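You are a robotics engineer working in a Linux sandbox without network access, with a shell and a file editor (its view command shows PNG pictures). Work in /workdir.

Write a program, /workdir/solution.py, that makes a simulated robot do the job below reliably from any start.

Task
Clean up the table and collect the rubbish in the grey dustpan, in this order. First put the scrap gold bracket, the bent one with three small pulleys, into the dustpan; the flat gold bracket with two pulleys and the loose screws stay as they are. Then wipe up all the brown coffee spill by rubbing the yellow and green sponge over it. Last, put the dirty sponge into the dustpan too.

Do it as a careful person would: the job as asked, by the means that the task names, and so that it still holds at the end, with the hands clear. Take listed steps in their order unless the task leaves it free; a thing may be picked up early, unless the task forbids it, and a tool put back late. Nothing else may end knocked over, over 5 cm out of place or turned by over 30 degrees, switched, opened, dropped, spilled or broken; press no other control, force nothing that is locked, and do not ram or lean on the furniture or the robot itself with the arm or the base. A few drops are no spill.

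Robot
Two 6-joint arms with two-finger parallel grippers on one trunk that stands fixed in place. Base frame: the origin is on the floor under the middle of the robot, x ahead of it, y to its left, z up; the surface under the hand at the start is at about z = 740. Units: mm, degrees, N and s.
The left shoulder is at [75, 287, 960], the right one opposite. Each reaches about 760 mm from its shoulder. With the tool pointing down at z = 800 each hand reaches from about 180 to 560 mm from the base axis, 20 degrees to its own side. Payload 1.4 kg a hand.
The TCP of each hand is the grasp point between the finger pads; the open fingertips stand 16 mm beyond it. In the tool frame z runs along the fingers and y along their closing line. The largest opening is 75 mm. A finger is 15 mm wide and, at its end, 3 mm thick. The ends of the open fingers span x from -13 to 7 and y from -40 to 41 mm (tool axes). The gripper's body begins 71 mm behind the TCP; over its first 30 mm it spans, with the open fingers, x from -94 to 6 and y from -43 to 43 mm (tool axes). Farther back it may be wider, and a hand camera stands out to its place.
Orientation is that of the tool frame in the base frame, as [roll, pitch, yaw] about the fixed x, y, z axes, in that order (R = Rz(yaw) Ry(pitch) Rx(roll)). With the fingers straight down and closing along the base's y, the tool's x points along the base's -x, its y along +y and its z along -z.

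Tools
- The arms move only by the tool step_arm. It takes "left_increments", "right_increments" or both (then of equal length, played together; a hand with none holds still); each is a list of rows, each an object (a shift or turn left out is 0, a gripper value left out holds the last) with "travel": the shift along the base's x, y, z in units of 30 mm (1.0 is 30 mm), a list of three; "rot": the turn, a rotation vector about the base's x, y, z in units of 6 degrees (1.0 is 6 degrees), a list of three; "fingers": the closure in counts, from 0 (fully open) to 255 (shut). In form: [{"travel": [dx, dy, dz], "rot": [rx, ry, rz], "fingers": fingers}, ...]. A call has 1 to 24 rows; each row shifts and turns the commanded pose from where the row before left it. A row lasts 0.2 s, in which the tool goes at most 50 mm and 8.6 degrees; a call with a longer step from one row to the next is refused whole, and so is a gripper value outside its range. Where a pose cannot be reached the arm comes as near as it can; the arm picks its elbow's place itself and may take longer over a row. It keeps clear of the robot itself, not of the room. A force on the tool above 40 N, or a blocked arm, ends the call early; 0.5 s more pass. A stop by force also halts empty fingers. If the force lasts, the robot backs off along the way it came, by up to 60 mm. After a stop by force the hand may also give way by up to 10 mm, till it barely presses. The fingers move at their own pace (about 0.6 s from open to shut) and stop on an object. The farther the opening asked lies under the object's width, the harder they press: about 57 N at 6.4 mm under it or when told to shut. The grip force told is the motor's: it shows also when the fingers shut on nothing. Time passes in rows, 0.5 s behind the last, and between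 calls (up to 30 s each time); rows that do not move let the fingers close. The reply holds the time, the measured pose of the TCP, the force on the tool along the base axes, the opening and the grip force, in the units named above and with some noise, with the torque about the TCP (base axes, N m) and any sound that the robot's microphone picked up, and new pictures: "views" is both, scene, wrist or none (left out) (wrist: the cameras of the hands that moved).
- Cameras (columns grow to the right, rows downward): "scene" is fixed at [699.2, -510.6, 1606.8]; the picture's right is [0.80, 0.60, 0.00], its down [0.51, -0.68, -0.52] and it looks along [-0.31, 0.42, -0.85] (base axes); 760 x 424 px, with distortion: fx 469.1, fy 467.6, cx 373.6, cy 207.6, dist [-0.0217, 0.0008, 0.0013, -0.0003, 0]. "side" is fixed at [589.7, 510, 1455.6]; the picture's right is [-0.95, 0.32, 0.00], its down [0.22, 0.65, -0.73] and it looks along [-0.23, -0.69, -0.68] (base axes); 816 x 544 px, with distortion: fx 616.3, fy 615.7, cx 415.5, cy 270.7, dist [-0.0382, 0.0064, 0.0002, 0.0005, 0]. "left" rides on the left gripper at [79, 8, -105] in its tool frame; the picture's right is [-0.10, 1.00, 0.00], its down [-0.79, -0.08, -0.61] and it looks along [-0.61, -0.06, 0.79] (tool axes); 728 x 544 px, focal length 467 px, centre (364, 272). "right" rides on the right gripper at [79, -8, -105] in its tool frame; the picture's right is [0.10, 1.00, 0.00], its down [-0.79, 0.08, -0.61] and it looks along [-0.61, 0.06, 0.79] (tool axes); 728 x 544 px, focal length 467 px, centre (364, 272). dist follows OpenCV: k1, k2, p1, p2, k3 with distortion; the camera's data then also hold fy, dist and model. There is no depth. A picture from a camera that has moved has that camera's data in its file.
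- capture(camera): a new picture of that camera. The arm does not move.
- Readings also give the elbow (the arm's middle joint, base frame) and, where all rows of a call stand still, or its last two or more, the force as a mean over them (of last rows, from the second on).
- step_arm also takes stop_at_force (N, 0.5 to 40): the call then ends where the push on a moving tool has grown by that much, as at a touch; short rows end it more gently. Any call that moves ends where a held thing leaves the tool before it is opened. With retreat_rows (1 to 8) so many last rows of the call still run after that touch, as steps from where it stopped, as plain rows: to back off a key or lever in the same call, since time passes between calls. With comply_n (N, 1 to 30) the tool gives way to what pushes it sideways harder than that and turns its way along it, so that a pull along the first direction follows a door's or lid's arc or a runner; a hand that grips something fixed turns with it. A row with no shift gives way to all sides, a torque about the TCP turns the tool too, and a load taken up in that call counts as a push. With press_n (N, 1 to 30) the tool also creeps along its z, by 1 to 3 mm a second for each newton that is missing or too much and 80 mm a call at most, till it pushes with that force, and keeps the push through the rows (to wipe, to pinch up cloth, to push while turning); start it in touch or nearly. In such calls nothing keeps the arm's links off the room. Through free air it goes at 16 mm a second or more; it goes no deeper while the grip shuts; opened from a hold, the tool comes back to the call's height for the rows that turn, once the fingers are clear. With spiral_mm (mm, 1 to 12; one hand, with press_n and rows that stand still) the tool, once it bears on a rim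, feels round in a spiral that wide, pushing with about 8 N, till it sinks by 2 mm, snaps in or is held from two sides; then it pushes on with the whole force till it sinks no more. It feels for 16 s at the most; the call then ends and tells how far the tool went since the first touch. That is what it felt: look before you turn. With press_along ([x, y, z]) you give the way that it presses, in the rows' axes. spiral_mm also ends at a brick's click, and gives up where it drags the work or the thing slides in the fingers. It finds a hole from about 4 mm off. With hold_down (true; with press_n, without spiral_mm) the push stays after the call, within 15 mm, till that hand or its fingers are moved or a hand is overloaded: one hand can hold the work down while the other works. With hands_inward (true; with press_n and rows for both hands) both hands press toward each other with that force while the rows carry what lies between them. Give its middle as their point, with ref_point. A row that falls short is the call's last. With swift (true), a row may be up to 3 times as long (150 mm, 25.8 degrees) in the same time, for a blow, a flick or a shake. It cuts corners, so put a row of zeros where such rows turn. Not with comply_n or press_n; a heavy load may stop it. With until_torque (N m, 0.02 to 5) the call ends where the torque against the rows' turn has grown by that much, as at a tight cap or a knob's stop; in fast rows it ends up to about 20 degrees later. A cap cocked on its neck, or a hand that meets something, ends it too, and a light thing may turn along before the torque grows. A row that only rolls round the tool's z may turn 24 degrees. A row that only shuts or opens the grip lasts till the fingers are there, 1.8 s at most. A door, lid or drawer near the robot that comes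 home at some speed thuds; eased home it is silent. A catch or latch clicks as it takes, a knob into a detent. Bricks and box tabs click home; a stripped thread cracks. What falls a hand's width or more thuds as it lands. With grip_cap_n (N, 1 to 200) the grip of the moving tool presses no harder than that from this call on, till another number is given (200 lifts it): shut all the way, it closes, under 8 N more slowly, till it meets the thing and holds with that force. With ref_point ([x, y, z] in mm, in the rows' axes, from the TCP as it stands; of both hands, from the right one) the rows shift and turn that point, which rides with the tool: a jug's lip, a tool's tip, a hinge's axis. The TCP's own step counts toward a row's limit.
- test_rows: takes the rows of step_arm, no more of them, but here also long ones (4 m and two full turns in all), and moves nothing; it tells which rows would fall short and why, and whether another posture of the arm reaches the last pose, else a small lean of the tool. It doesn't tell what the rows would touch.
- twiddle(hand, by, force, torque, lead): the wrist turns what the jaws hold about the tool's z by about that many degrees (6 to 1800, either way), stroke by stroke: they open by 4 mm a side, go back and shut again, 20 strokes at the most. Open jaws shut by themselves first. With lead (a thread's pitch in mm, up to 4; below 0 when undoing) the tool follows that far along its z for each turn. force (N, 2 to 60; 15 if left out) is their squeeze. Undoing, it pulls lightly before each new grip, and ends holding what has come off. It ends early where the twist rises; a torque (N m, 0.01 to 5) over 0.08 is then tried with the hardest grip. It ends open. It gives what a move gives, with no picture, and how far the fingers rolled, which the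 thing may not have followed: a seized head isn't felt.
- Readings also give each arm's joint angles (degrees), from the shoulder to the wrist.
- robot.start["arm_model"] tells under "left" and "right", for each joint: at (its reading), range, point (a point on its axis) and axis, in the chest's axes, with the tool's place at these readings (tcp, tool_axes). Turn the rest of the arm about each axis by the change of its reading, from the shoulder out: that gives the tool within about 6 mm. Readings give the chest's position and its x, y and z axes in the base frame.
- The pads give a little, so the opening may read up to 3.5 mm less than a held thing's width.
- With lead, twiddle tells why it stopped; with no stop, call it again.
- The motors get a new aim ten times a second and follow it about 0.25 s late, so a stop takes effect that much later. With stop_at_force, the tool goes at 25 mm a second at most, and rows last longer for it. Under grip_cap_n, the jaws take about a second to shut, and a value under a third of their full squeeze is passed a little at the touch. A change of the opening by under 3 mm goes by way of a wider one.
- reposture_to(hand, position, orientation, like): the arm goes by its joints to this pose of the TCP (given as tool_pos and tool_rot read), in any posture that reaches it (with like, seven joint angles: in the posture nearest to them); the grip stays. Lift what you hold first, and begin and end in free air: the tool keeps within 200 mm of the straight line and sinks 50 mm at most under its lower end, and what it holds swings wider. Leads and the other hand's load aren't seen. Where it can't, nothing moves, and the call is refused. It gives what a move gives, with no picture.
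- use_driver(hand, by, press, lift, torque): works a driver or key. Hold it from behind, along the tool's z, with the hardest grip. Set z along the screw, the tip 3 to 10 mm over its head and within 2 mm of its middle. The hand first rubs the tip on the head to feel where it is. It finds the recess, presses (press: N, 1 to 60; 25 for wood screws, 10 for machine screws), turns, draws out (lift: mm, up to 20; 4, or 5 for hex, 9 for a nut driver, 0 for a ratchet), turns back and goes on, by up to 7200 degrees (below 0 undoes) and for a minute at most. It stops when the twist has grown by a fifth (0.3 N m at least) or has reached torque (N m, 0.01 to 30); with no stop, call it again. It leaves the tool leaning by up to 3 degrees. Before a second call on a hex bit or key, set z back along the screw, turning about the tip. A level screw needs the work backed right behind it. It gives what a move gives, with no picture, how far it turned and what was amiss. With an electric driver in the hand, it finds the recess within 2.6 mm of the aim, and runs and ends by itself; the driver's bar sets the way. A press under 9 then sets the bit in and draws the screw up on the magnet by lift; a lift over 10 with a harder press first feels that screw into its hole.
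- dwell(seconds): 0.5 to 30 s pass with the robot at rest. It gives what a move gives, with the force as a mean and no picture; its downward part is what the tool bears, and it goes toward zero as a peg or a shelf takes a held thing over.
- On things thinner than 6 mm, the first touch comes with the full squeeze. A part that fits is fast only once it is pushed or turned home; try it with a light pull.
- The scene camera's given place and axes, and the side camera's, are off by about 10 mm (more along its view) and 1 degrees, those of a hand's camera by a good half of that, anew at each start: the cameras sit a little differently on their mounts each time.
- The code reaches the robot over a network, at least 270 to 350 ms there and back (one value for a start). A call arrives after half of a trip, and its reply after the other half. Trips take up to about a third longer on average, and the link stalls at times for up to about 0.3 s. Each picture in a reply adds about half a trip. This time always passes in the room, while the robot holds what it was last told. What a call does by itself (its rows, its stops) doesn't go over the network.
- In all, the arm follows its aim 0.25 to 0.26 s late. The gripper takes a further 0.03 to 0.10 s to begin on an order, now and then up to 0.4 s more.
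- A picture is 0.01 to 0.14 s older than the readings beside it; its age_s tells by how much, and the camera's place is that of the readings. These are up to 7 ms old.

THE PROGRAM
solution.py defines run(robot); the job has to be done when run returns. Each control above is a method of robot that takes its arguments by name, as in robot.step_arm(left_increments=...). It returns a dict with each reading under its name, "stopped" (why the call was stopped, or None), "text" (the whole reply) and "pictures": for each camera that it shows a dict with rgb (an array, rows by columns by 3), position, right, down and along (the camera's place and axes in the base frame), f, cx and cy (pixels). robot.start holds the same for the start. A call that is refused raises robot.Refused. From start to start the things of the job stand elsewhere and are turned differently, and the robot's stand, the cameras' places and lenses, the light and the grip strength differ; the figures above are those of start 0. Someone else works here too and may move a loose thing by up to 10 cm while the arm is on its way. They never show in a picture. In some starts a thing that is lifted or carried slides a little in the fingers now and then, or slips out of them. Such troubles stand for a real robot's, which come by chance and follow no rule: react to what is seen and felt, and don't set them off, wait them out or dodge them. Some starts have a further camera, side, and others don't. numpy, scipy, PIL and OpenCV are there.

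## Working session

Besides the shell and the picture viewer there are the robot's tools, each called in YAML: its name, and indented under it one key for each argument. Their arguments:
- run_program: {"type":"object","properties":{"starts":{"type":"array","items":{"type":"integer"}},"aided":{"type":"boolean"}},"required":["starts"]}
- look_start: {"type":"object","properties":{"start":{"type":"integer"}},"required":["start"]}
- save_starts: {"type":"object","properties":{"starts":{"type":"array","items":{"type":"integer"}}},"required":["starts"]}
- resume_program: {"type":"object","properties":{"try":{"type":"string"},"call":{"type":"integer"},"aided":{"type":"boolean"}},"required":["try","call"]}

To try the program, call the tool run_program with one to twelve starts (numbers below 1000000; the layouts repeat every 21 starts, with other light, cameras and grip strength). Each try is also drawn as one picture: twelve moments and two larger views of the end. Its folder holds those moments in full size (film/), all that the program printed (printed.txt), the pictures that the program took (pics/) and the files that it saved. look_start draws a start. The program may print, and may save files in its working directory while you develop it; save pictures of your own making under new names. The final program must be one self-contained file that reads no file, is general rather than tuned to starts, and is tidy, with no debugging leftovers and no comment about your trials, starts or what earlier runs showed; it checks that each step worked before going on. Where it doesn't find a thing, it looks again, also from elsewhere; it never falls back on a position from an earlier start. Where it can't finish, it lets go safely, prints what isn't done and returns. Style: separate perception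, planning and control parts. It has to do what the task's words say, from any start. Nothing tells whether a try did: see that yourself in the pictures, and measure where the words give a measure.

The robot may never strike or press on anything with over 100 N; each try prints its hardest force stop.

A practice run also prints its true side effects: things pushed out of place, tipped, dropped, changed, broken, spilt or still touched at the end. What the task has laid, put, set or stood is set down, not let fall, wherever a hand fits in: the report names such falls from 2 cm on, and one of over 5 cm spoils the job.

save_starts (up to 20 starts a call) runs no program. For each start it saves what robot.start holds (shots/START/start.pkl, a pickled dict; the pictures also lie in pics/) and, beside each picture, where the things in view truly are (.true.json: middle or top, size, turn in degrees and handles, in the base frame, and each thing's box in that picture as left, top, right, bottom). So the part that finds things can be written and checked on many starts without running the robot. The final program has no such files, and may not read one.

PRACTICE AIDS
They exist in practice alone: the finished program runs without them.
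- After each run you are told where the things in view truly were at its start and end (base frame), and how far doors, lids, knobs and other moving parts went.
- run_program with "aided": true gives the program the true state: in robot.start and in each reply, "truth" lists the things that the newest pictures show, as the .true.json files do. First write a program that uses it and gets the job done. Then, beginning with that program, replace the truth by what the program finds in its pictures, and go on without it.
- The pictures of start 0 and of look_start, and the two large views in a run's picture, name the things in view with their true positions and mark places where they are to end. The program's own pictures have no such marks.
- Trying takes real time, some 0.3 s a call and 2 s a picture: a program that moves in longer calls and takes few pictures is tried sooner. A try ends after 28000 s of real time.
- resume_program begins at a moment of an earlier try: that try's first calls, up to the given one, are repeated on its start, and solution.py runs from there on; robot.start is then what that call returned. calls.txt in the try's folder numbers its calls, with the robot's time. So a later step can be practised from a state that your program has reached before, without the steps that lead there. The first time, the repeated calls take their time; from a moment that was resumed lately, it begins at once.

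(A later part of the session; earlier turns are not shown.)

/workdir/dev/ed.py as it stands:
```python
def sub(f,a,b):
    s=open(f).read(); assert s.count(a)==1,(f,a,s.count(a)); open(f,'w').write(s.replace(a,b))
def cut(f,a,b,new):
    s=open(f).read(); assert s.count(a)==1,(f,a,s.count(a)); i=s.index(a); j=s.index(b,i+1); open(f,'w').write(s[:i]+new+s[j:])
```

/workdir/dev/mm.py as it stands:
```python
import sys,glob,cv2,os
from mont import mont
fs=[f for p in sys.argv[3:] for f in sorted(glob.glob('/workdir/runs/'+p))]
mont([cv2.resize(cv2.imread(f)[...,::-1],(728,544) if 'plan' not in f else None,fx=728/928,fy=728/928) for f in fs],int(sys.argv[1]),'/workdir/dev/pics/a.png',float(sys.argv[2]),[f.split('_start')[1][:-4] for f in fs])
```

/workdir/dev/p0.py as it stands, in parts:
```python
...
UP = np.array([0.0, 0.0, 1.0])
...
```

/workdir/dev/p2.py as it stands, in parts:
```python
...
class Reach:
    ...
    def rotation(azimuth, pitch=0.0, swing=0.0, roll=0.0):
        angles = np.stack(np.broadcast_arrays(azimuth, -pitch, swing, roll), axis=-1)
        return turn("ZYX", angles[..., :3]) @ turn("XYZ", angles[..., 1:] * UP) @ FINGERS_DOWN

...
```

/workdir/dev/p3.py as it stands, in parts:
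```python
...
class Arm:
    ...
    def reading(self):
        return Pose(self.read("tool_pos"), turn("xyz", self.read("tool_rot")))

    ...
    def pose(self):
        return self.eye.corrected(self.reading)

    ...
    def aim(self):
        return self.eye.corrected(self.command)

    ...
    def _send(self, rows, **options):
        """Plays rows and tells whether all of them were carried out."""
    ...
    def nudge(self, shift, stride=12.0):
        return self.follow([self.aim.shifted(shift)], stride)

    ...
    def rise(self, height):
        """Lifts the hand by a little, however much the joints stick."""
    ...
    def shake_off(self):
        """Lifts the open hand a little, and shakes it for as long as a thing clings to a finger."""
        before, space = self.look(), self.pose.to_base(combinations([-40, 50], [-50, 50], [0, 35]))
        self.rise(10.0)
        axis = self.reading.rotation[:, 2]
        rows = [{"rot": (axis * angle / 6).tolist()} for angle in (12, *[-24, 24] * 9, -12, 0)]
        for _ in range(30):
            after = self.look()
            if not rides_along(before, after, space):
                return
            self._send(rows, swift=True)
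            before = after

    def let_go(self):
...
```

run_program:
  starts: [96,97,98,99,100,101,102,103,104,105,106,107]

```text
start 96: the program ran to its end; ended at 360 s after 202 calls; force stops 0; side effects: none; picture: runs/055_start96/film.png
truly, at the start (base frame, mm): three pulley bracket middle [613.0, -81.0, 753.0], turned -81.0 degrees; dustpan middle [409.0, -422.0, 772.0], turned 89.0 degrees; sponge middle [468.0, 269.0, 756.0]; 12.2 mm crowned washer middle [607.0, 102.0, 743.0], turned -19.0 degrees; dial cord pulley middle [604.0, -79.0, 756.0], turned to -0.0 degrees (shut 0.0, open 360.0); dial cord pulley middle [620.0, 172.0, 749.0], turned to -0.0 degrees (shut 0.0, open 360.0); 13 mm flat washer middle [623.0, 79.0, 740.0], turned -39.0 degrees; dial cord pulley middle [611.0, -60.0, 744.0], turned to 0.0 degrees (shut 0.0, open 360.0); two pulley bracket middle [630.0, 160.0, 746.0], turned -90.0 degrees; dial pointer carriage middle [638.0, 129.0, 747.0], turned -86.0 degrees; dial cord pulley middle [650.0, 151.0, 749.0], turned to -0.0 degrees (shut 0.0, open 360.0); snapped dial cord middle [647.0, 4.0, 751.0]; 12.8 mm crowned washer middle [661.0, 98.0, 740.0], turned -73.0 degrees; sorting tray middle [628.0, -285.0, 750.0], turned -90.0 degrees; 12.8 mm crowned washer middle [664.0, 46.0, 740.0], turned -56.0 degrees; dial cord spring middle [664.0, 23.0, 742.0], turned -19.0 degrees
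truly, at the end (base frame, mm): three pulley bracket middle [477.0, -385.0, 757.0], turned 163.0 degrees; dustpan middle [409.0, -422.0, 772.0], turned 89.0 degrees; sponge middle [378.0, -381.0, 760.0]; dial cord pulley middle [482.0, -378.0, 760.0], turned to 727.3 degrees (shut 0.0, open 360.0); dial cord pulley middle [482.0, -388.0, 751.0], turned to 0.0 degrees (shut 0.0, open 360.0); dial cord pulley middle [497.0, -393.0, 748.0], turned to -0.9 degrees (shut 0.0, open 360.0); cross screwdriver middle [605.0, 410.0, 755.0], turned -82.0 degrees; sorting tray middle [628.0, -285.0, 750.0], turned -90.0 degrees; dial cord pulley middle [620.0, 172.0, 749.0], turned to -0.0 degrees (shut 0.0, open 360.0); two pulley bracket middle [630.0, 160.0, 746.0], turned -90.0 degrees; parts scale tare button middle [414.0, 695.0, 759.0], slid to -0.0 (shut 0.0, open 2.0)
truly, parts that move: dial cord pulley turns from 0 (shut) to 360 (open) degrees: -0 at the start, -0 to -0 on the way, -0 at the end; dial cord pulley turns from 0 (shut) to 360 (open) degrees: -0 at the start, -0 to -0 on the way, -0 at the end; dial cord pulley turns from 0 (shut) to 360 (open) degrees: 0 at the start, 0 to 0 on the way, 0 at the end; dial cord pulley turns from 0 (shut) to 360 (open) degrees: -0 at the start, -0 to -0 on the way, -0 at the end; dial cord pulley turns from 0 (shut) to 360 (open) degrees: -0 at the start, -0 to -0 on the way, -0 at the end; dial cord pulley turns from 0 (shut) to 360 (open) degrees: -0 at the start, -0 to -0 on the way, -0 at the end; parts scale tare button slides from 0 (shut) to 2 (open) mm: -0 at the start, -0 to -0 on the way, -0 at the end; dial cord pulley turns from 0 (shut) to 360 (open) degrees: 719.2 at the start, 719.2 to 721 on the way, 721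 at the end
Done: the bracket and the sponge lie in the dustpan and the coffee is wiped up.

start 97: the program ran to its end; ended at 343 s after 209 calls; force stops 0; side effects: none; picture: runs/055_start97/film.png
truly, at the start (base frame, mm): three pulley bracket middle [604.0, -140.0, 753.0], turned 94.0 degrees; dustpan middle [445.0, -232.0, 772.0], turned -90.0 degrees; sponge middle [428.0, 301.0, 756.0]; dial cord pulley middle [620.0, 122.0, 749.0], turned to -0.0 degrees (shut 0.0, open 360.0); two pulley bracket middle [630.0, 110.0, 746.0], turned -90.0 degrees; dial pointer carriage middle [638.0, 79.0, 747.0], turned -86.0 degrees; 13 mm flat washer middle [623.0, 29.0, 740.0], turned -39.0 degrees; dial cord pulley middle [650.0, 101.0, 749.0], turned to -0.0 degrees (shut 0.0, open 360.0)
truly, at the end (base frame, mm): three pulley bracket middle [505.0, -261.0, 757.0], turned 115.0 degrees; dustpan middle [444.0, -232.0, 772.0], turned -90.0 degrees; sponge middle [426.0, -266.0, 760.0]; dial cord pulley middle [506.0, -267.0, 751.0], turned to 0.2 degrees (shut 0.0, open 360.0); dial cord pulley middle [513.0, -260.0, 760.0], turned to -0.6 degrees (shut 0.0, open 360.0); dial cord pulley middle [512.0, -281.0, 748.0], turned to 0.6 degrees (shut 0.0, open 360.0); cross screwdriver middle [605.0, 360.0, 755.0], turned -82.0 degrees; parts scale tare button middle [414.0, 645.0, 759.0], slid to -0.0 (shut 0.0, open 2.0); sorting tray middle [628.0, -335.0, 750.0], turned -90.0 degrees
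truly, parts that move: dial cord pulley turns from 0 (shut) to 360 (open) degrees: -0 at the start, -0 to -0 on the way, -0 at the end; dial cord pulley turns from 0 (shut) to 360 (open) degrees: -0 at the start, -0 to -0 on the way, -0 at the end; dial cord pulley turns from 0 (shut) to 360 (open) degrees: 0 at the start, 0 to 0 on the way, 0 at the end; dial cord pulley turns from 0 (shut) to 360 (open) degrees: -0 at the start, -0 to -0 on the way, -0 at the end; dial cord pulley turns from 0 (shut) to 360 (open) degrees: -0 at the start, -0 to -0 on the way, -0 at the end; dial cord pulley turns from 0 (shut) to 360 (open) degrees: -0 at the start, -0 to -0 on the way, -0 at the end; parts scale tare button slides from 0 (shut) to 2 (open) mm: -0 at the start, -0 to -0 on the way, -0 at the end; dial cord pulley turns from 0 (shut) to 360 (open) degrees: -0.7 at the start, -0.7 to -0.7 on the way, -0.7 at the end
Done: the bracket and the sponge lie in the dustpan and the coffee is wiped up.

start 98: the program ran to its end; ended at 568 s after 340 calls; force stops 0; side effects: none; picture: runs/055_start98/film.png
truly, at the start (base frame, mm): three pulley bracket middle [614.0, -187.0, 753.0], turned -80.0 degrees; dustpan middle [445.0, -282.0, 772.0], turned -90.0 degrees; sponge middle [467.0, 212.0, 756.0]; dial cord pulley middle [620.0, 72.0, 749.0], turned to -0.0 degrees (shut 0.0, open 360.0); 12.2 mm crowned washer middle [607.0, 2.0, 743.0], turned -19.0 degrees; two pulley bracket middle [630.0, 60.0, 746.0], turned -90.0 degrees
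truly, at the end (base frame, mm): three pulley bracket middle [472.0, -245.0, 757.0], turned -56.0 degrees; dustpan middle [436.0, -201.0, 772.0], turned -93.0 degrees; sponge middle [390.0, -227.0, 760.0]; dial cord pulley middle [464.0, -247.0, 760.0], turned to -0.5 degrees (shut 0.0, open 360.0); dial cord pulley middle [470.0, -240.0, 751.0], turned to -0.2 degrees (shut 0.0, open 360.0); dial cord pulley middle [462.0, -226.0, 748.0], turned to 1.8 degrees (shut 0.0, open 360.0); cross screwdriver middle [605.0, 310.0, 755.0], turned -82.0 degrees; sorting tray middle [628.0, -385.0, 750.0], turned -90.0 degrees; parts scale middle [500.0, 650.0, 749.0], turned -90.0 degrees; pliers middle [672.0, 353.0, 748.0], turned 105.0 degrees
truly, parts that move: dial cord pulley turns from 0 (shut) to 360 (open) degrees: -0 at the start, -0.5 to 1.8 on the way, -0 at the end; dial cord pulley turns from 0 (shut) to 360 (open) degrees: -0 at the start, -0 to -0 on the way, -0 at the end; dial cord pulley turns from 0 (shut) to 360 (open) degrees: 0 at the start, 0 to 0 on the way, 0 at the end; dial cord pulley turns from 0 (shut) to 360 (open) degrees: -0 at the start, -0 to -0 on the way, -0 at the end; dial cord pulley turns from 0 (shut) to 360 (open) degrees: -0 at the start, -0 to -0 on the way, -0 at the end; dial cord pulley turns from 0 (shut) to 360 (open) degrees: -0 at the start, -0 to -0 on the way, -0 at the end; parts scale tare button slides from 0 (shut) to 2 (open) mm: -0 at the start, -0 to -0 on the way, -0 at the end; dial cord pulley turns from 0 (shut) to 360 (open) degrees: -0.5 at the start, -0.5 to -0.5 on the way, -0.5 at the end
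TROUBLE some coffee is left on the table
TROUBLE some coffee is left on the table
TROUBLE some coffee is left on the table
Done: the bracket and the sponge lie in the dustpan and the coffee is wiped up.

start 99: the program ran to its end; ended at 349 s after 205 calls; force stops 0; side effects: none; picture: runs/055_start99/film.png
truly, at the start (base frame, mm): three pulley bracket middle [568.0, -143.0, 753.0], turned -123.0 degrees; dustpan middle [373.0, -339.0, 772.0], turned 98.0 degrees; sponge middle [480.0, 141.0, 756.0]; dial cord pulley middle [563.0, -136.0, 756.0], turned to -0.0 degrees (shut 0.0, open 360.0); dial cord pulley middle [572.0, -139.0, 747.0], turned to -0.0 degrees (shut 0.0, open 360.0); dial cord pulley middle [581.0, -126.0, 744.0], turned to 0.0 degrees (shut 0.0, open 360.0); sorting tray middle [578.0, -335.0, 750.0], turned -90.0 degrees; 8 mm pan head screw middle [556.0, 53.0, 746.0], turned 52.0 degrees; 12.2 mm crowned washer middle [557.0, 52.0, 743.0], turned -19.0 degrees; dial cord pulley middle [570.0, 122.0, 749.0], turned to -0.0 degrees (shut 0.0, open 360.0); snapped dial cord middle [597.0, -46.0, 751.0]; two pulley bracket middle [579.0, 110.0, 746.0], turned -90.0 degrees; 13 mm flat washer middle [573.0, 29.0, 740.0], turned -39.0 degrees; dial pointer carriage middle [588.0, 79.0, 747.0], turned -86.0 degrees; dial cord pulley middle [599.0, 101.0, 749.0], turned to -0.0 degrees (shut 0.0, open 360.0); dial cord spring middle [614.0, -27.0, 742.0], turned -19.0 degrees
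truly, at the end (base frame, mm): three pulley bracket middle [424.0, -288.0, 757.0], turned -170.0 degrees; dustpan middle [374.0, -339.0, 772.0], turned 98.0 degrees; sponge middle [334.0, -305.0, 760.0]; dial cord pulley middle [426.0, -280.0, 760.0], turned to 1.3 degrees (shut 0.0, open 360.0); dial cord pulley middle [430.0, -289.0, 751.0], turned to -0.1 degrees (shut 0.0, open 360.0); dial cord pulley middle [446.0, -287.0, 748.0], turned to 0.0 degrees (shut 0.0, open 360.0); cross screwdriver middle [555.0, 360.0, 755.0], turned -82.0 degrees; sorting tray middle [578.0, -335.0, 750.0], turned -90.0 degrees; pliers middle [622.0, 403.0, 748.0], turned 105.0 degrees; dial cord pulley middle [570.0, 122.0, 749.0], turned to -0.0 degrees (shut 0.0, open 360.0); two pulley bracket middle [579.0, 110.0, 746.0], turned -90.0 degrees; 5 mm pan head screw middle [554.0, 59.0, 742.0], turned -162.0 degrees; dial cord pulley middle [599.0, 101.0, 749.0], turned to -0.0 degrees (shut 0.0, open 360.0); 7 mm pan head screw middle [549.0, 53.0, 742.0], turned 179.0 degrees; 8 mm pan head screw middle [556.0, 53.0, 746.0], turned 52.0 degrees; 5 mm pan head screw middle [554.0, 49.0, 745.0], turned -96.0 degrees
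truly, parts that move: dial cord pulley turns from 0 (shut) to 360 (open) degrees: -0 at the start, -0 to -0 on the way, -0 at the end; dial cord pulley turns from 0 (shut) to 360 (open) degrees: -0 at the start, -0 to -0 on the way, -0 at the end; dial cord pulley turns from 0 (shut) to 360 (open) degrees: 0 at the start, 0 to 0 on the way, 0 at the end; dial cord pulley turns from 0 (shut) to 360 (open) degrees: -0 at the start, -0 to -0 on the way, -0 at the end; dial cord pulley turns from 0 (shut) to 360 (open) degrees: -0 at the start, -0 to -0 on the way, -0 at the end; dial cord pulley turns from 0 (shut) to 360 (open) degrees: -0 at the start, -0 to -0 on the way, -0 at the end; dial cord pulley turns from 0 (shut) to 360 (open) degrees: -2.8 at the start, -2.8 to 0.1 on the way, 0.1 at the end; dial cord pulley turns from 0 (shut) to 360 (open) degrees: -0.1 at the start, -0.1 to -0.1 on the way, -0.1 at the end
Done: the bracket and the sponge lie in the dustpan and the coffee is wiped up.

start 100: the program ran to its end; ended at 337 s after 206 calls; force stops 0; side effects: none; picture: runs/055_start100/film.png
truly, at the start (base frame, mm): three pulley bracket middle [615.0, -150.0, 753.0], turned 36.0 degrees; dustpan middle [445.0, -232.0, 772.0], turned -90.0 degrees; sponge middle [450.0, 152.0, 756.0]; dial cord pulley middle [597.0, -161.0, 744.0], turned to 0.0 degrees (shut 0.0, open 360.0); dial cord pulley middle [610.0, -152.0, 747.0], turned to -0.0 degrees (shut 0.0, open 360.0); dial cord pulley middle [617.0, -159.0, 756.0], turned to -0.0 degrees (shut 0.0, open 360.0); dial cord pulley middle [620.0, 122.0, 749.0], turned to -0.0 degrees (shut 0.0, open 360.0); two pulley bracket middle [629.0, 110.0, 746.0], turned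 -90.0 degrees
truly, at the end (base frame, mm): three pulley bracket middle [496.0, -261.0, 757.0], turned -52.0 degrees; dustpan middle [445.0, -232.0, 772.0], turned -90.0 degrees; sponge middle [403.0, -262.0, 760.0]; dial cord pulley middle [488.0, -264.0, 760.0], turned to 47.9 degrees (shut 0.0, open 360.0); dial cord pulley middle [484.0, -243.0, 748.0], turned to -0.1 degrees (shut 0.0, open 360.0); dial cord pulley middle [494.0, -256.0, 751.0], turned to 0.1 degrees (shut 0.0, open 360.0); cross screwdriver middle [605.0, 360.0, 755.0], turned -82.0 degrees; parts scale tare button middle [414.0, 645.0, 759.0], slid to -0.0 (shut 0.0, open 2.0); sorting tray middle [628.0, -335.0, 750.0], turned -90.0 degrees
truly, parts that move: dial cord pulley turns from 0 (shut) to 360 (open) degrees: 0 at the start, 0 to 0 on the way, 0 at the end; dial cord pulley turns from 0 (shut) to 360 (open) degrees: -0 at the start, -0 to -0 on the way, -0 at the end; dial cord pulley turns from 0 (shut) to 360 (open) degrees: -0 at the start, -0 to -0 on the way, -0 at the end; dial cord pulley turns from 0 (shut) to 360 (open) degrees: -0 at the start, -0 to -0 on the way, -0 at the end; dial cord pulley turns from 0 (shut) to 360 (open) degrees: -0 at the start, -0 to -0 on the way, -0 at the end; dial cord pulley turns from 0 (shut) to 360 (open) degrees: -0 at the start, -0 to 47.9 on the way, 47.9 at the end; parts scale tare button slides from 0 (shut) to 2 (open) mm: -0 at the start, -0 to -0 on the way, -0 at the end; dial cord pulley turns from 0 (shut) to 360 (open) degrees: 44.5 at the start, 44.5 to 44.5 on the way, 44.5 at the end
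Done: the bracket and the sponge lie in the dustpan and the coffee is wiped up.

start 101: the program ran to its end; ended at 338 s after 206 calls; force stops 0; side effects: none; picture: runs/055_start101/film.png
truly, at the start (base frame, mm): three pulley bracket middle [621.0, -182.0, 753.0], turned 11.0 degrees; dustpan middle [445.0, -232.0, 772.0], turned -90.0 degrees; sponge middle [380.0, 150.0, 756.0]; dial cord pulley middle [600.0, -184.0, 744.0], turned to 0.0 degrees (shut 0.0, open 360.0); dial cord pulley middle [620.0, -191.0, 756.0], turned to -0.0 degrees (shut 0.0, open 360.0); dial cord pulley middle [615.0, -182.0, 747.0], turned to -0.0 degrees (shut 0.0, open 360.0); 8 mm pan head screw middle [606.0, 53.0, 746.0], turned 52.0 degrees; dial cord pulley middle [620.0, 122.0, 749.0], turned to -0.0 degrees (shut 0.0, open 360.0); 13 mm flat washer middle [623.0, 29.0, 740.0], turned -39.0 degrees; two pulley bracket middle [629.0, 110.0, 746.0], turned -90.0 degrees; dial pointer carriage middle [638.0, 79.0, 747.0], turned -86.0 degrees
truly, at the end (base frame, mm): three pulley bracket middle [506.0, -255.0, 757.0], turned 80.0 degrees; dustpan middle [445.0, -232.0, 772.0], turned -90.0 degrees; sponge middle [410.0, -245.0, 760.0]; dial cord pulley middle [500.0, -276.0, 748.0], turned to 0.2 degrees (shut 0.0, open 360.0); dial cord pulley middle [513.0, -259.0, 760.0], turned to 83.2 degrees (shut 0.0, open 360.0); cross screwdriver middle [605.0, 360.0, 755.0], turned -82.0 degrees; sorting tray middle [628.0, -335.0, 750.0], turned -90.0 degrees; dial cord pulley middle [620.0, 122.0, 749.0], turned to -0.0 degrees (shut 0.0, open 360.0)
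truly, parts that move: dial cord pulley turns from 0 (shut) to 360 (open) degrees: 0 at the start, 0 to 0 on the way, 0 at the end; dial cord pulley turns from 0 (shut) to 360 (open) degrees: -0 at the start, -0 to -0 on the way, -0 at the end; dial cord pulley turns from 0 (shut) to 360 (open) degrees: -0 at the start, -0 to -0 on the way, -0 at the end; dial cord pulley turns from 0 (shut) to 360 (open) degrees: -0 at the start, -0 to -0 on the way, -0 at the end; dial cord pulley turns from 0 (shut) to 360 (open) degrees: -0 at the start, -0 to -0 on the way, -0 at the end; dial cord pulley turns from 0 (shut) to 360 (open) degrees: -0 at the start, -0 to -0 on the way, -0 at the end; dial cord pulley turns from 0 (shut) to 360 (open) degrees: 15 at the start, 15 to 15 on the way, 15 at the end; dial cord pulley turns from 0 (shut) to 360 (open) degrees: 0 at the start, 0 to 0 on the way, 0 at the end
Done: the bracket and the sponge lie in the dustpan and the coffee is wiped up.

start 102: the program ran to its end; ended at 349 s after 204 calls; force stops 0; side effects: none; picture: runs/055_start102/film.png
truly, at the start (base frame, mm): three pulley bracket middle [693.0, -156.0, 753.0], turned -35.0 degrees; dustpan middle [445.0, -232.0, 772.0], turned -90.0 degrees; sponge middle [374.0, 170.0, 756.0]; 7 mm pan head screw middle [592.0, 27.0, 742.0], turned -39.0 degrees; 7 mm pan head screw middle [599.0, 53.0, 742.0], turned 179.0 degrees; 7 mm pan head screw middle [598.0, 28.0, 742.0], turned -36.0 degrees; 8 mm pan head screw middle [606.0, 53.0, 746.0], turned 52.0 degrees; 12.2 mm crowned washer middle [607.0, 52.0, 743.0], turned -19.0 degrees; 7 mm pan head screw middle [604.0, 36.0, 742.0], turned 114.0 degrees; dial cord pulley middle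 [620.0, 122.0, 749.0], turned to -0.0 degrees (shut 0.0, open 360.0); 6 mm pan head screw middle [617.0, 31.0, 742.0], turned 79.0 degrees; 6 mm pan head screw middle [623.0, 62.0, 742.0], turned 42.0 degrees; 13 mm flat washer middle [623.0, 29.0, 740.0], turned -39.0 degrees; two pulley bracket middle [630.0, 110.0, 746.0], turned -90.0 degrees; 7 mm pan head screw middle [627.0, -5.0, 742.0], turned 147.0 degrees; 6 mm pan head screw middle [630.0, 15.0, 742.0], turned 149.0 degrees
truly, at the end (base frame, mm): three pulley bracket middle [398.0, -268.0, 757.0], turned 14.0 degrees; dustpan middle [446.0, -233.0, 772.0], turned -90.0 degrees; sponge middle [484.0, -277.0, 760.0]; dial cord pulley middle [397.0, -276.0, 760.0], turned to 0.7 degrees (shut 0.0, open 360.0); dial cord pulley middle [377.0, -271.0, 748.0], turned to 0.1 degrees (shut 0.0, open 360.0); dial cord pulley middle [393.0, -268.0, 751.0], turned to 0.2 degrees (shut 0.0, open 360.0); cross screwdriver middle [605.0, 360.0, 755.0], turned -82.0 degrees; parts scale tare button middle [414.0, 645.0, 759.0], slid to -0.0 (shut 0.0, open 2.0); sorting tray middle [628.0, -335.0, 750.0], turned -90.0 degrees; dial cord pulley middle [620.0, 122.0, 749.0], turned to -0.0 degrees (shut 0.0, open 360.0)
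truly, parts that move: dial cord pulley turns from 0 (shut) to 360 (open) degrees: -0 at the start, -0 to 0.7 on the way, 0.7 at the end; dial cord pulley turns from 0 (shut) to 360 (open) degrees: -0 at the start, -0 to -0 on the way, -0 at the end; dial cord pulley turns from 0 (shut) to 360 (open) degrees: -0 at the start, -0 to -0 on the way, -0 at the end; parts scale tare button slides from 0 (shut) to 2 (open) mm: -0 at the start, -0 to -0 on the way, -0 at the end; dial cord pulley turns from 0 (shut) to 360 (open) degrees: -0 at the start, -0 to -0 on the way, -0 at the end; dial cord pulley turns from 0 (shut) to 360 (open) degrees: 0 at the start, 0 to 0 on the way, 0 at the end; dial cord pulley turns from 0 (shut) to 360 (open) degrees: -0 at the start, -0 to -0 on the way, -0 at the end; dial cord pulley turns from 0 (shut) to 360 (open) degrees: -0.2 at the start, -0.2 to -0.2 on the way, -0.2 at the end
Done: the bracket and the sponge lie in the dustpan and the coffee is wiped up.

start 103: the program ran to its end; ended at 368 s after 226 calls; force stops 0; side effects: none; picture: runs/055_start103/film.png
truly, at the start (base frame, mm): three pulley bracket middle [602.0, -179.0, 753.0], turned 77.0 degrees; dustpan middle [395.0, -232.0, 772.0], turned -90.0 degrees; sponge middle [346.0, 137.0, 756.0]; dial cord pulley middle [570.0, 122.0, 749.0], turned to -0.0 degrees (shut 0.0, open 360.0); two pulley bracket middle [579.0, 110.0, 746.0], turned -90.0 degrees; dial pointer carriage middle [588.0, 79.0, 747.0], turned -86.0 degrees; dial cord pulley middle [599.0, 101.0, 749.0], turned to -0.0 degrees (shut 0.0, open 360.0); pulled tuning knob middle [580.0, -600.0, 749.0], turned -90.0 degrees; sorting tray middle [578.0, -335.0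, 750.0], turned -90.0 degrees; pulled tone knob middle [565.0, -655.0, 749.0], turned -10.0 degrees; snapped dial cord middle [597.0, -46.0, 751.0]; 12.8 mm crowned washer middle [611.0, 48.0, 740.0], turned -73.0 degrees
truly, at the end (base frame, mm): three pulley bracket middle [451.0, -272.0, 757.0], turned 76.0 degrees; dustpan middle [395.0, -232.0, 772.0], turned -90.0 degrees; sponge middle [363.0, -269.0, 760.0]; dial cord pulley middle [444.0, -292.0, 748.0], turned to -0.1 degrees (shut 0.0, open 360.0); dial cord pulley middle [458.0, -276.0, 760.0], turned to 50.8 degrees (shut 0.0, open 360.0); cross screwdriver middle [555.0, 360.0, 755.0], turned -82.0 degrees; sorting tray middle [578.0, -335.0, 750.0], turned -90.0 degrees; pliers middle [622.0, 403.0, 748.0], turned 105.0 degrees; dial cord pulley middle [570.0, 122.0, 749.0], turned to -0.0 degrees (shut 0.0, open 360.0); two pulley bracket middle [579.0, 110.0, 746.0], turned -90.0 degrees; pulled tuning knob middle [580.0, -600.0, 749.0], turned -90.0 degrees
truly, parts that move: dial cord pulley turns from 0 (shut) to 360 (open) degrees: -0 at the start, -0 to -0 on the way, -0 at the end; dial cord pulley turns from 0 (shut) to 360 (open) degrees: -0 at the start, -0 to -0 on the way, -0 at the end; dial cord pulley turns from 0 (shut) to 360 (open) degrees: 0 at the start, 0 to 0 on the way, 0 at the end; dial cord pulley turns from 0 (shut) to 360 (open) degrees: -0 at the start, -0 to -0 on the way, -0 at the end; dial cord pulley turns from 0 (shut) to 360 (open) degrees: -0 at the start, -0 to -0 on the way, -0 at the end; dial cord pulley turns from 0 (shut) to 360 (open) degrees: -0 at the start, -0 to -0 on the way, -0 at the end; dial cord pulley turns from 0 (shut) to 360 (open)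 degrees: 22.6 at the start, 22.6 to 22.6 on the way, 22.6 at the end; dial cord pulley turns from 0 (shut) to 360 (open) degrees: 0 at the start, 0 to 0 on the way, 0 at the end
Done: the bracket and the sponge lie in the dustpan and the coffee is wiped up.

start 104: the program ran to its end; ended at 358 s after 218 calls; force stops 0; side effects: none; picture: runs/055_start104/film.png
truly, at the start (base frame, mm): three pulley bracket middle [660.0, -177.0, 753.0], turned 29.0 degrees; dustpan middle [426.0, -257.0, 772.0], turned -83.0 degrees; sponge middle [484.0, 272.0, 756.0]; dial cord pulley middle [640.0, -186.0, 744.0], turned to 0.0 degrees (shut 0.0, open 360.0); dial cord pulley middle [654.0, -179.0, 747.0], turned to -0.0 degrees (shut 0.0, open 360.0); dial cord pulley middle [661.0, -186.0, 756.0], turned to -0.0 degrees (shut 0.0, open 360.0); snapped dial cord middle [647.0, -46.0, 751.0]; dial cord pulley middle [620.0, 122.0, 749.0], turned to -0.0 degrees (shut 0.0, open 360.0); 13 mm flat washer middle [623.0, 29.0, 740.0], turned -39.0 degrees; two pulley bracket middle [630.0, 110.0, 746.0], turned -90.0 degrees
truly, at the end (base frame, mm): three pulley bracket middle [479.0, -290.0, 757.0], turned 90.0 degrees; dustpan middle [426.0, -257.0, 772.0], turned -83.0 degrees; sponge middle [409.0, -298.0, 760.0]; dial cord pulley middle [487.0, -293.0, 760.0], turned to -1.7 degrees (shut 0.0, open 360.0); dial cord pulley middle [478.0, -312.0, 748.0], turned to -0.0 degrees (shut 0.0, open 360.0); cross screwdriver middle [605.0, 360.0, 755.0], turned -82.0 degrees; sorting tray middle [628.0, -335.0, 750.0], turned -90.0 degrees
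truly, parts that move: dial cord pulley turns from 0 (shut) to 360 (open) degrees: 0 at the start, 0 to 0 on the way, 0 at the end; dial cord pulley turns from 0 (shut) to 360 (open) degrees: -0 at the start, -0 to -0 on the way, -0 at the end; dial cord pulley turns from 0 (shut) to 360 (open) degrees: -0 at the start, -0 to -0 on the way, -0 at the end; dial cord pulley turns from 0 (shut) to 360 (open) degrees: -0 at the start, -0 to -0 on the way, -0 at the end; dial cord pulley turns from 0 (shut) to 360 (open) degrees: -0 at the start, -0 to -0 on the way, -0 at the end; dial cord pulley turns from 0 (shut) to 360 (open) degrees: -0 at the start, -1.7 to -0 on the way, -1.7 at the end; dial cord pulley turns from 0 (shut) to 360 (open) degrees: 0.2 at the start, 0.2 to 0.2 on the way, 0.2 at the end; dial cord pulley turns from 0 (shut) to 360 (open) degrees: 0.1 at the start, 0.1 to 0.1 on the way, 0.1 at the end
Done: the bracket and the sponge lie in the dustpan and the coffee is wiped up.

start 105: the program ran to its end; ended at 338 s after 208 calls; force stops 0; side effects: none; picture: runs/055_start105/film.png
truly, at the start (base frame, mm): three pulley bracket middle [679.0, -134.0, 753.0], turned -74.0 degrees; dustpan middle [445.0, -232.0, 772.0], turned -90.0 degrees; sponge middle [451.0, 140.0, 756.0]; 12.2 mm crowned washer middle [607.0, 52.0, 743.0], turned -19.0 degrees; dial cord pulley middle [620.0, 122.0, 749.0], turned to -0.0 degrees (shut 0.0, open 360.0); 13 mm flat washer middle [623.0, 29.0, 740.0], turned -39.0 degrees; two pulley bracket middle [630.0, 110.0, 746.0], turned -90.0 degrees; dial pointer carriage middle [638.0, 79.0, 747.0], turned -86.0 degrees
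truly, at the end (base frame, mm): three pulley bracket middle [504.0, -279.0, 757.0], turned -45.0 degrees; dustpan middle [445.0, -232.0, 772.0], turned -90.0 degrees; sponge middle [409.0, -279.0, 760.0]; dial cord pulley middle [496.0, -283.0, 760.0], turned to 0.1 degrees (shut 0.0, open 360.0); dial cord pulley middle [490.0, -263.0, 748.0], turned to -17.7 degrees (shut 0.0, open 360.0); dial cord pulley middle [501.0, -274.0, 751.0], turned to 0.6 degrees (shut 0.0, open 360.0); cross screwdriver middle [605.0, 360.0, 755.0], turned -82.0 degrees; parts scale tare button middle [414.0, 645.0, 759.0], slid to -0.0 (shut 0.0, open 2.0); sorting tray middle [628.0, -335.0, 750.0], turned -90.0 degrees
truly, parts that move: dial cord pulley turns from 0 (shut) to 360 (open) degrees: -0 at the start, -0 to 0.1 on the way, 0.1 at the end; dial cord pulley turns from 0 (shut) to 360 (open) degrees: -0 at the start, -0 to -0 on the way, -0 at the end; dial cord pulley turns from 0 (shut) to 360 (open) degrees: -0 at the start, -0 to -0 on the way, -0 at the end; dial cord pulley turns from 0 (shut) to 360 (open) degrees: -0 at the start, -0 to -0 on the way, -0 at the end; dial cord pulley turns from 0 (shut) to 360 (open) degrees: 0 at the start, 0 to 0 on the way, 0 at the end; parts scale tare button slides from 0 (shut) to 2 (open) mm: -0 at the start, -0 to -0 on the way, -0 at the end; dial cord pulley turns from 0 (shut) to 360 (open) degrees: -0 at the start, -0 to -0 on the way, -0 at the end; dial cord pulley turns from 0 (shut) to 360 (open) degrees: 0 at the start, 0 to 0 on the way, 0 at the end
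Done: the bracket and the sponge lie in the dustpan and the coffee is wiped up.

start 106: the program ran to its end; ended at 382 s after 224 calls; force stops 0; side effects: three pulley bracket was let fall 3 cm into its place; picture: runs/055_start106/film.png
truly, at the start (base frame, mm): three pulley bracket middle [673.0, -182.0, 753.0], turned 127.0 degrees; dustpan middle [424.0, -361.0, 772.0], turned 92.0 degrees; sponge middle [360.0, 229.0, 756.0]; sorting tray middle [628.0, -335.0, 750.0], turned -90.0 degrees; 12.2 mm crowned washer middle [607.0, 52.0, 743.0], turned -19.0 degrees; dial cord pulley middle [681.0, -180.0, 756.0], turned to -0.0 degrees (shut 0.0, open 360.0); dial cord pulley middle [620.0, 122.0, 749.0], turned to -0.0 degrees (shut 0.0, open 360.0); dial cord pulley middle [685.0, -200.0, 744.0], turned to 0.0 degrees (shut 0.0, open 360.0); 13 mm flat washer middle [623.0, 29.0, 740.0], turned -39.0 degrees; two pulley bracket middle [630.0, 110.0, 746.0], turned -90.0 degrees
truly, at the end (base frame, mm): three pulley bracket middle [496.0, -326.0, 757.0], turned 74.0 degrees; dustpan middle [426.0, -361.0, 772.0], turned 92.0 degrees; sponge middle [389.0, -317.0, 760.0]; dial cord pulley middle [488.0, -346.0, 748.0], turned to 0.1 degrees (shut 0.0, open 360.0); dial cord pulley middle [503.0, -331.0, 760.0], turned to -0.5 degrees (shut 0.0, open 360.0); cross screwdriver middle [605.0, 360.0, 755.0], turned -82.0 degrees; parts scale tare button middle [414.0, 645.0, 759.0], slid to -0.0 (shut 0.0, open 2.0); sorting tray middle [628.0, -335.0, 750.0], turned -90.0 degrees
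truly, parts that move: dial cord pulley turns from 0 (shut) to 360 (open) degrees: -0 at the start, -0 to -0 on the way, -0 at the end; dial cord pulley turns from 0 (shut) to 360 (open) degrees: -0 at the start, -0 to -0 on the way, -0 at the end; dial cord pulley turns from 0 (shut) to 360 (open) degrees: 0 at the start, 0 to 0 on the way, 0 at the end; dial cord pulley turns from 0 (shut) to 360 (open) degrees: -0 at the start, -0 to -0 on the way, -0 at the end; dial cord pulley turns from 0 (shut) to 360 (open) degrees: -0 at the start, -0 to -0 on the way, -0 at the end; parts scale tare button slides from 0 (shut) to 2 (open) mm: -0 at the start, -0 to -0 on the way, -0 at the end; dial cord pulley turns from 0 (shut) to 360 (open) degrees: -0 at the start, -0 to -0 on the way, -0 at the end; dial cord pulley turns from 0 (shut) to 360 (open) degrees: -0.4 at the start, -0.4 to -0.4 on the way, -0.4 at the end
Done: the bracket and the sponge lie in the dustpan and the coffee is wiped up.

start 107: the program ran to its end; ended at 338 s after 204 calls; force stops 0; side effects: none; picture: runs/055_start107/film.png
truly, at the start (base frame, mm): three pulley bracket middle [571.0, -28.0, 753.0], turned -148.0 degrees; dustpan middle [421.0, -310.0, 772.0], turned -91.0 degrees; sponge middle [461.0, 239.0, 756.0]; dial cord pulley middle [569.0, -19.0, 756.0], turned to -0.0 degrees (shut 0.0, open 360.0); dial cord pulley middle [620.0, 122.0, 749.0], turned to -0.0 degrees (shut 0.0, open 360.0); two pulley bracket middle [630.0, 110.0, 746.0], turned -90.0 degrees; snapped dial cord middle [647.0, -46.0, 751.0]
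truly, at the end (base frame, mm): three pulley bracket middle [462.0, -357.0, 757.0], turned 154.0 degrees; dustpan middle [424.0, -311.0, 772.0], turned -91.0 degrees; sponge middle [376.0, -353.0, 760.0]; dial cord pulley middle [468.0, -352.0, 760.0], turned to -61.3 degrees (shut 0.0, open 360.0); dial cord pulley middle [466.0, -361.0, 751.0], turned to 0.5 degrees (shut 0.0, open 360.0); dial cord pulley middle [480.0, -369.0, 748.0], turned to 1.5 degrees (shut 0.0, open 360.0); cross screwdriver middle [605.0, 360.0, 755.0], turned -82.0 degrees; parts scale tare button middle [414.0, 645.0, 759.0], slid to -0.0 (shut 0.0, open 2.0); sorting tray middle [628.0, -335.0, 750.0], turned -90.0 degrees
truly, parts that move: dial cord pulley turns from 0 (shut) to 360 (open) degrees: -0 at the start, -0 to -0 on the way, -0 at the end; dial cord pulley turns from 0 (shut) to 360 (open) degrees: -0 at the start, -0 to -0 on the way, -0 at the end; dial cord pulley turns from 0 (shut) to 360 (open) degrees: -0 at the start, -0 to -0 on the way, -0 at the end; dial cord pulley turns from 0 (shut) to 360 (open) degrees: 0 at the start, 0 to 0 on the way, 0 at the end; dial cord pulley turns from 0 (shut) to 360 (open) degrees: -0 at the start, -0 to -0 on the way, -0 at the end; parts scale tare button slides from 0 (shut) to 2 (open) mm: -0 at the start, -0 to -0 on the way, -0 at the end; dial cord pulley turns from 0 (shut) to 360 (open) degrees: -0 at the start, -0 to -0 on the way, -0 at the end; dial cord pulley turns from 0 (shut) to 360 (open) degrees: -60 at the start, -60 to -60 on the way, -60 at the end
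Done: the bracket and the sponge lie in the dustpan and the coffee is wiped up.
```

```bash
cd /workdir/dev; mkdir -p bak/v055; cp p?.py bak/v055/; cat nt.sh tr.sh; ./nt.sh 055_start106 'rides|set down|touch|miss|held|grasp' 200 | head -40; ls ../runs/055_start106 | head -80
```

```text
#!/bin/bash
# nt.sh RUN [pattern] : notes with call numbers
sed 's/array(//g; s/)//g; s/  */ /g; s/\[ /[/g; s/ \]/]/g; s/\.\([], ]\)/\1/g; s/,//g' /workdir/runs/$1/trace.txt | awk '$1!="#"{n=$1} $1=="#"{$1=n; print}' | grep -v ' pan \[\| resync\| tips\| mount\| stroke ' | grep -E "${2:-.}" | sed 's/check //; s/\[94 64 32\] //' | cut -c1-${3:-150}
#!/bin/bash
# tr.sh RUN from to : call lines
sed 's/ hand out of reach, approached as far as the arm can/ OOR/; s/array(//g; s/  */ /g; s/\[ /[/g; s/ \]/]/g' /workdir/runs/$1/trace.txt | awk -v a=$2 -v b=$3 '$1!="#"{n=$1} n>=a && n<=b' | grep -v '^# pan\|^# resync' | cut -c1-${4:-170}
44 touch 2.52 -2.71
45 miss [2.1 -1.1 0]
49 bracket held 0.25 w 8.7 None
51 bracket held 0.25 w 8.7 None
62 set down 1.75
69 rides 10461 0.98
71 rides 10367 0.96
73 rides 10555 0.96
75 rides 10590 0.97
77 rides 10511 0.96
79 rides 10632 0.97
81 rides 10723 0.98
83 rides 10587 0.98
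85 rides 10683 0.98
87 rides 10677 0.02
111 touch -4.31 0.0
112 miss [-3.6 0.7 0]
117 sponge held 1.00 w 36.1 None
119 sponge held 1.00 w 36.1 None
130 rub touch -3.22
152 sponge held 1.00 w 36.4 None
158 sponge held 1.00 w 36.4 None
169 set down -3.49
192 touch 0.98 0.16
193 miss [2.4 0.2 0]
199 sponge held 1.00 w 36.8 None
202 sponge held 1.00 w 36.8 None
216 set down -10.49
calls.txt
d001_bracket_examine.jpg
d002_plan.jpg
d003_bracket_servo.jpg
d004_bracket_servo.jpg
d005_bracket_held.jpg
d006_plan.jpg
d007_bracket_held.jpg
d008_bracket_examine.jpg
d009_sponge_examine.jpg
d010_plan.jpg
d011_sponge_servo.jpg
d012_sponge_servo.jpg
d013_sponge_held.jpg
d014_sponge_held.jpg
d015_plan.jpg
d016_sponge_held.jpg
d017_stains.jpg
d018_plan.jpg
d019_sponge_held.jpg
d020_sponge_examine.jpg
d021_plan.jpg
d022_sponge_servo.jpg
d023_sponge_servo.jpg
d024_sponge_held.jpg
d025_plan.jpg
d026_sponge_held.jpg
d027_sponge_examine.jpg
d028_final.jpg
film
film.png
log.pkl
pics
printed.txt
solution.py
trace.txt
```

```bash
cd /workdir/dev; ./nt.sh 055_start98 'pan|TROUBLE|wipe|stain' 170 | head -60
```

```text
22 pan ([423.9 -186.3 740] 266 0 True
99 wipe 105.25 entry [457.3 62.8 767.4] [429.2 15.2 479 11.6 425.7 15.5 475.5 11.9 422.1 15.7 471.9 12.2] [-26 1.5 -5.7 101]
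137 stains 108 0.21
139 stains 584 0.26
141 stains 330 0.55
141 TROUBLE some coffee is left on the table
141 wipe 159.61 entry [396.7 107.9 767.4] [384.7 -57.5 386.2 -37.4 385 -53.3 386.7 -30.7 385 -54.5 387.2 -24] [-41 1.5 5.7 -109.1]
181 stains 19 0.21
183 stains 609 0.27
185 stains 145 0.54
185 TROUBLE some coffee is left on the table
185 wipe 162.03 entry [406.7 107.2 767.4] [395.1 -53.3 395.9 -42.4 394.8 -56.7 396.3 -35.7 394.7 -58.4 396.8 -29] [-40.1 1.6 5.7 -110]
226 stains 8 0.21
228 stains 575 0.27
230 stains 4 0.53
230 TROUBLE some coffee is left on the table
230 wipe 50.62 entry [486.1 60.7 767.4] [478.4 -46.3 482.3 -39.6 478.6 -43.8 480.4 -37.5 478.6 -42.9 480 -38.9] [-24.7 1.4 -5.7 99.7]
268 stains 0 0.21
270 stains 0 0.27
272 stains 0 0.53
340 final stains 0 0.25
```

```bash
cd /workdir/dev; ./tr.sh 055_start106 58 90 150
```

```text
58 r t 92.0 n 1 p [482.6 -298. 764.8] e [1.7 0.4 4.] [0.4 -0.2 0.6] f [-0.7 0.2 2.5] w 8.6 33.1 sl 174 
59 r t 93.0 n 1 p [482.9 -298.3 759.5] e [2. 0.1 4.7] [0.4 -0.3 0.5] f [-2.4 -0.2 3.] w 8.6 33.3 sl 174 
60 r t 94.0 n 1 p [485.7 -298.3 757.9] e [4.8 0.1 9.1] [0.3 -0.9 0.4] f [-3.2 -0.6 4.3] w 8.6 32.7 sl 174 
61 r t 95.0 n 1 p [489.2 -298.9 757.1] e [8.3 -0.5 14.3] [-0.1 -2. 0.2] f [-3.1 -0.5 6.6] w 8.6 33.3 sl 174 
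62 r t 96.0 n 1 p [489.6 -299. 757.5] e [8.7 -0.6 7.9] [-0.1 -2.1 0.2] f [-0.7 0.7 1.8] w 8.6 33.2 sl 174 
# set down 1.75
63 r t 97.0 n 1 p [485. -300. 758.5] e [4.1 -1.6 -2.2] [-0.2 -0.8 0.2] f [4.3 1.2 -3.4] w 8.6 33.2 sl 174 
64 r t 98.0 n 1 p [480.2 -300.4 759.6] e [-0.7 -2. -5.1] [-0.4 0.4 0.2] f [1.5 -0.1 -3.8] w 8.6 33.2 sl 174 
65 r t 99.8 n 4 p [485.4 -301.5 764.1] e [4.5 -3.1 -0.6] [-0.7 -0.9 0.2] f [1.1 0.4 -1.7] w 39.4 0.0 sl 174 
66 r t 100.8 n 1 p [485.3 -301.5 764.1] e [4.4 -3.1 -0.6] [-0.7 -0.9 0.2] f [1.8 0.8 -1.8] w 39.4 0.0 sl 174 
67 r t 102.0 n 1 p [478.3 -301.7 767.8] e [-2.6 -3.3 -6.4] [-0.7 0.8 0.3] f [2.4 0.8 -4.5] w 39.4 0.0 sl 174 
68 r t 103.0 n 1 p [478.1 -301.3 774.7] e [-2.8 -2.9 -6.] [-0.6 0.7 0.3] f [-2.1 -1. -2.1] w 39.4 0.0 sl 174 
69 r t 104.0 n 1 p [478.1 -301.2 774.7] e [-2.8 -2.8 -6.] [-0.6 0.7 0.3] f [-0.1 0.3 -2.] w 39.4 0.0 sl 174 
# rides 10461 0.98
70 r t 109.2 n 21 p [481.3 -299.2 779.] e [0.4 -0.8 -1.7] [0.2 0.5 -0.4] f [2.4 0.6 -0.7] w 39.4 0.0 sl 174 
71 r t 110.2 n 1 p [481.3 -299.2 779.] e [0.4 -0.8 -1.7] [0.2 0.5 -0.4] f [2.8 1.1 -1.1] w 39.4 0.0 sl 174 
# rides 10367 0.96
72 r t 115.3 n 21 p [481.2 -299.3 778.8] e [0.3 -0.9 -1.9] [0.4 0.1 -0.3] f [4.9 1. -3.] w 39.4 0.0 sl 174 
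73 r t 116.3 n 1 p [481.1 -298.9 778.6] e [0.2 -0.5 -2.1] [0.3 0.2 -0.3] f [2.6 0.1 -0.7] w 39.4 0.1 sl 174 
# rides 10555 0.96
74 r t 121.5 n 21 p [480.4 -299.3 777.9] e [-0.5 -0.9 -2.8] [0.2 0.3 -0.1] f [-0.2 0.3 0.9] w 39.4 0.0 sl 174 
75 r t 122.5 n 1 p [480.4 -299.2 778.] e [-0.5 -0.8 -2.7] [0.2 0.3 -0.1] f [1.4 -0.7 -0.6] w 39.4 0.0 sl 174 
# rides 10590 0.97
76 r t 127.7 n 21 p [481.7 -299.4 779.5] e [0.8 -1. -1.2] [0.2 0.3 -0.] f [3.3 -0.9 -0.6] w 39.4 0.1 sl 174 
77 r t 128.7 n 1 p [481.6 -299.3 779.4] e [0.7 -0.9 -1.3] [0.2 0.3 -0.] f [0.8 -0.2 -0.6] w 39.4 0.2 sl 174 
# rides 10511 0.96
78 r t 133.9 n 21 p [482.4 -299.5 780.5] e [1.5 -1.1 -0.2] [0.2 0.3 -0.] f [1.7 0.8 0.3] w 39.4 0.1 sl 174 
79 r t 134.9 n 1 p [482.3 -299.5 780.5] e [1.4 -1.1 -0.2] [0.2 0.3 -0.] f [1.6 -0.2 -0.5] w 39.4 0.0 sl 174 
# rides 10632 0.97
80 r t 140.2 n 21 p [481.7 -299. 780.] e [0.8 -0.6 -0.7] [0.2 0.3 -0.1] f [2.8 -0.6 -1.1] w 39.4 0.1 sl 174 
81 r t 141.1 n 1 p [481.7 -299. 780.] e [0.8 -0.6 -0.7] [0.2 0.3 -0.1] f [2.6 0.6 -0.8] w 39.4 0.1 sl 174 
# rides 10723 0.98
82 r t 146.3 n 21 p [482.7 -298.8 781.2] e [1.8 -0.4 0.5] [0.3 0.1 -0.3] f [1.8 -1.3 -1.3] w 39.4 0.1 sl 174 
83 r t 147.3 n 1 p [482.7 -298.8 781.1] e [1.8 -0.4 0.4] [0.3 0.1 -0.3] f [2.1 0.5 -0.6] w 39.4 0.0 sl 174 
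# rides 10587 0.98
84 r t 152.5 n 21 p [482.4 -299. 780.8] e [1.5 -0.6 0.1] [0.4 0.1 -0.2] f [5. 0.8 -1.8] w 39.4 0.0 sl 174 
85 r t 153.5 n 1 p [482.2 -299.5 780.2] e [1.3 -1.1 -0.5] [0.3 0.1 -0.2] f [1.6 1.1 0.5] w 39.4 0.0 sl 174 
# rides 10683 0.98
86 r t 158.7 n 21 p [482.9 -298.9 781.] e [2. -0.5 0.3] [0.2 -0. -0.2] f [3.2 0.4 0.8] w 39.4 0.1 sl 174 
87 r t 159.7 n 1 p [482.8 -298.9 780.9] e [1.9 -0.5 0.2] [0.2 -0. -0.2] f [3.2 1. 0.2] w 39.4 0.1 sl 174 
# rides 10677 0.02
88 r t 161.5 n 4 p [469.7 -296.2 812.9] e [3.8 -1.3 -3.1] [0.3 0. 0.2] f [3.5 0.4 -2.3] w 39.4 0.1 sl 174 
90 r t 166.8 n 19 p [477.9 -302.5 886.9] e [0.4 -0.5 4.4] [-0.4 -0.3 0.4] f [-9.9 0.7 -1.6] w 74.6 0.1 sl 1 
```

View /workdir/runs/055_start98/film.png

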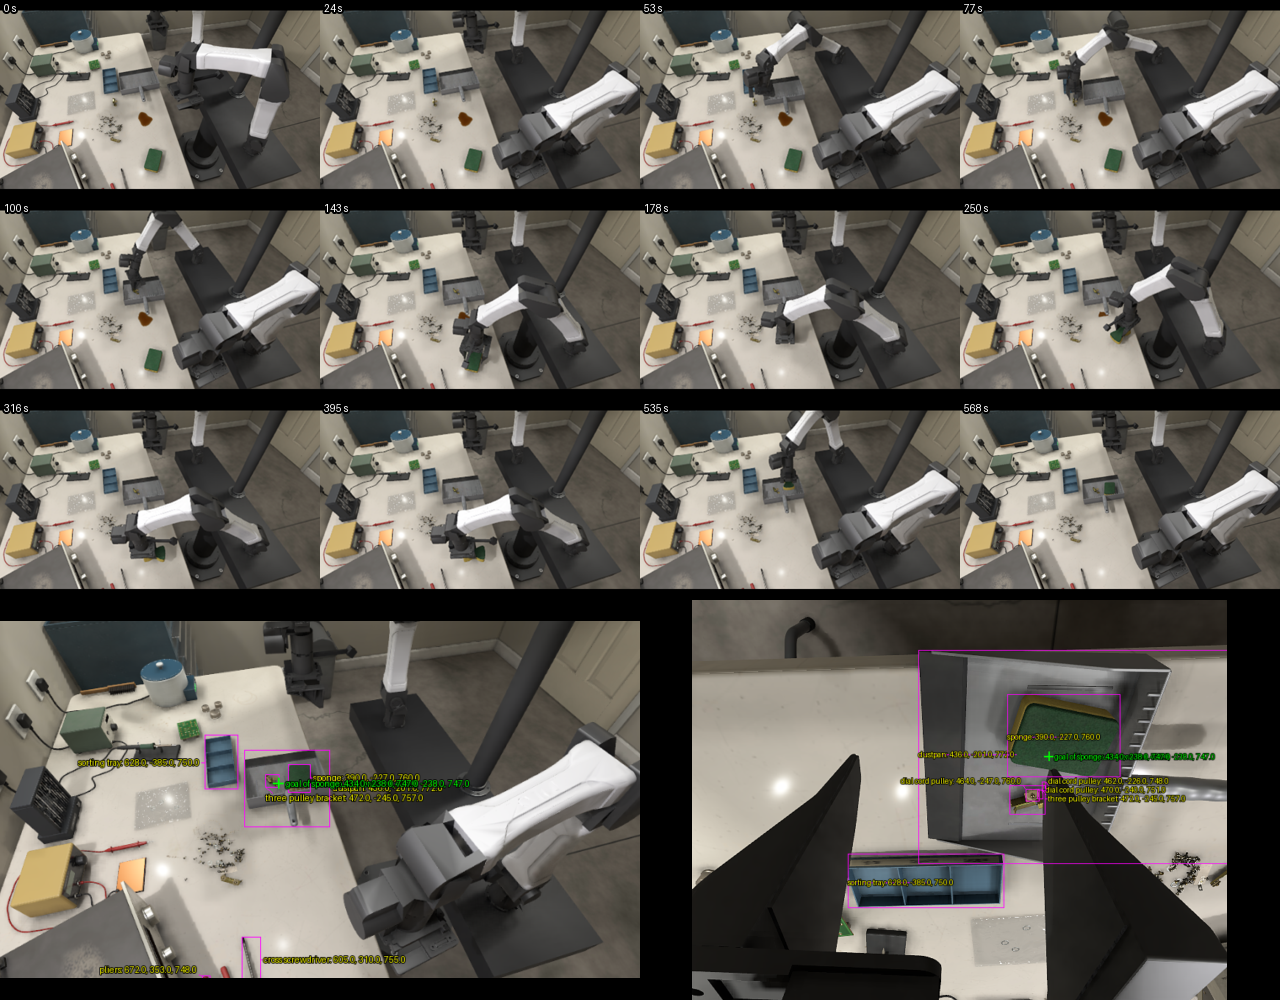

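```bash
cd /workdir/dev; python - <<'E'
from ed import sub
sub('p3.py','''        self.rise(10.0)
        axis = self.reading.rotation[:, 2]
''','''        shaking_z = self.pose.position[2] + 4
        self.rise(10.0)
        axis = self.reading.rotation[:, 2]
''')
sub('p3.py','''                return
            self._send(rows, swift=True)
''','''                return
            self.nudge((shaking_z - self.aim.position[2]) * UP)
            self._send(rows, swift=True)
''')
E
ls ../runs/055_start98 | grep -E 'stains|final'; python mm.py 4 0.45 '055_start98/d*stains.jpg' '055_start98/d*final*.jpg'
```

```text
d017_stains.jpg
d018_stains.jpg
d019_stains.jpg
d023_stains.jpg
d024_stains.jpg
d025_stains.jpg
d029_stains.jpg
d030_stains.jpg
d031_stains.jpg
d035_stains.jpg
d036_stains.jpg
d037_stains.jpg
d048_final.jpg
```

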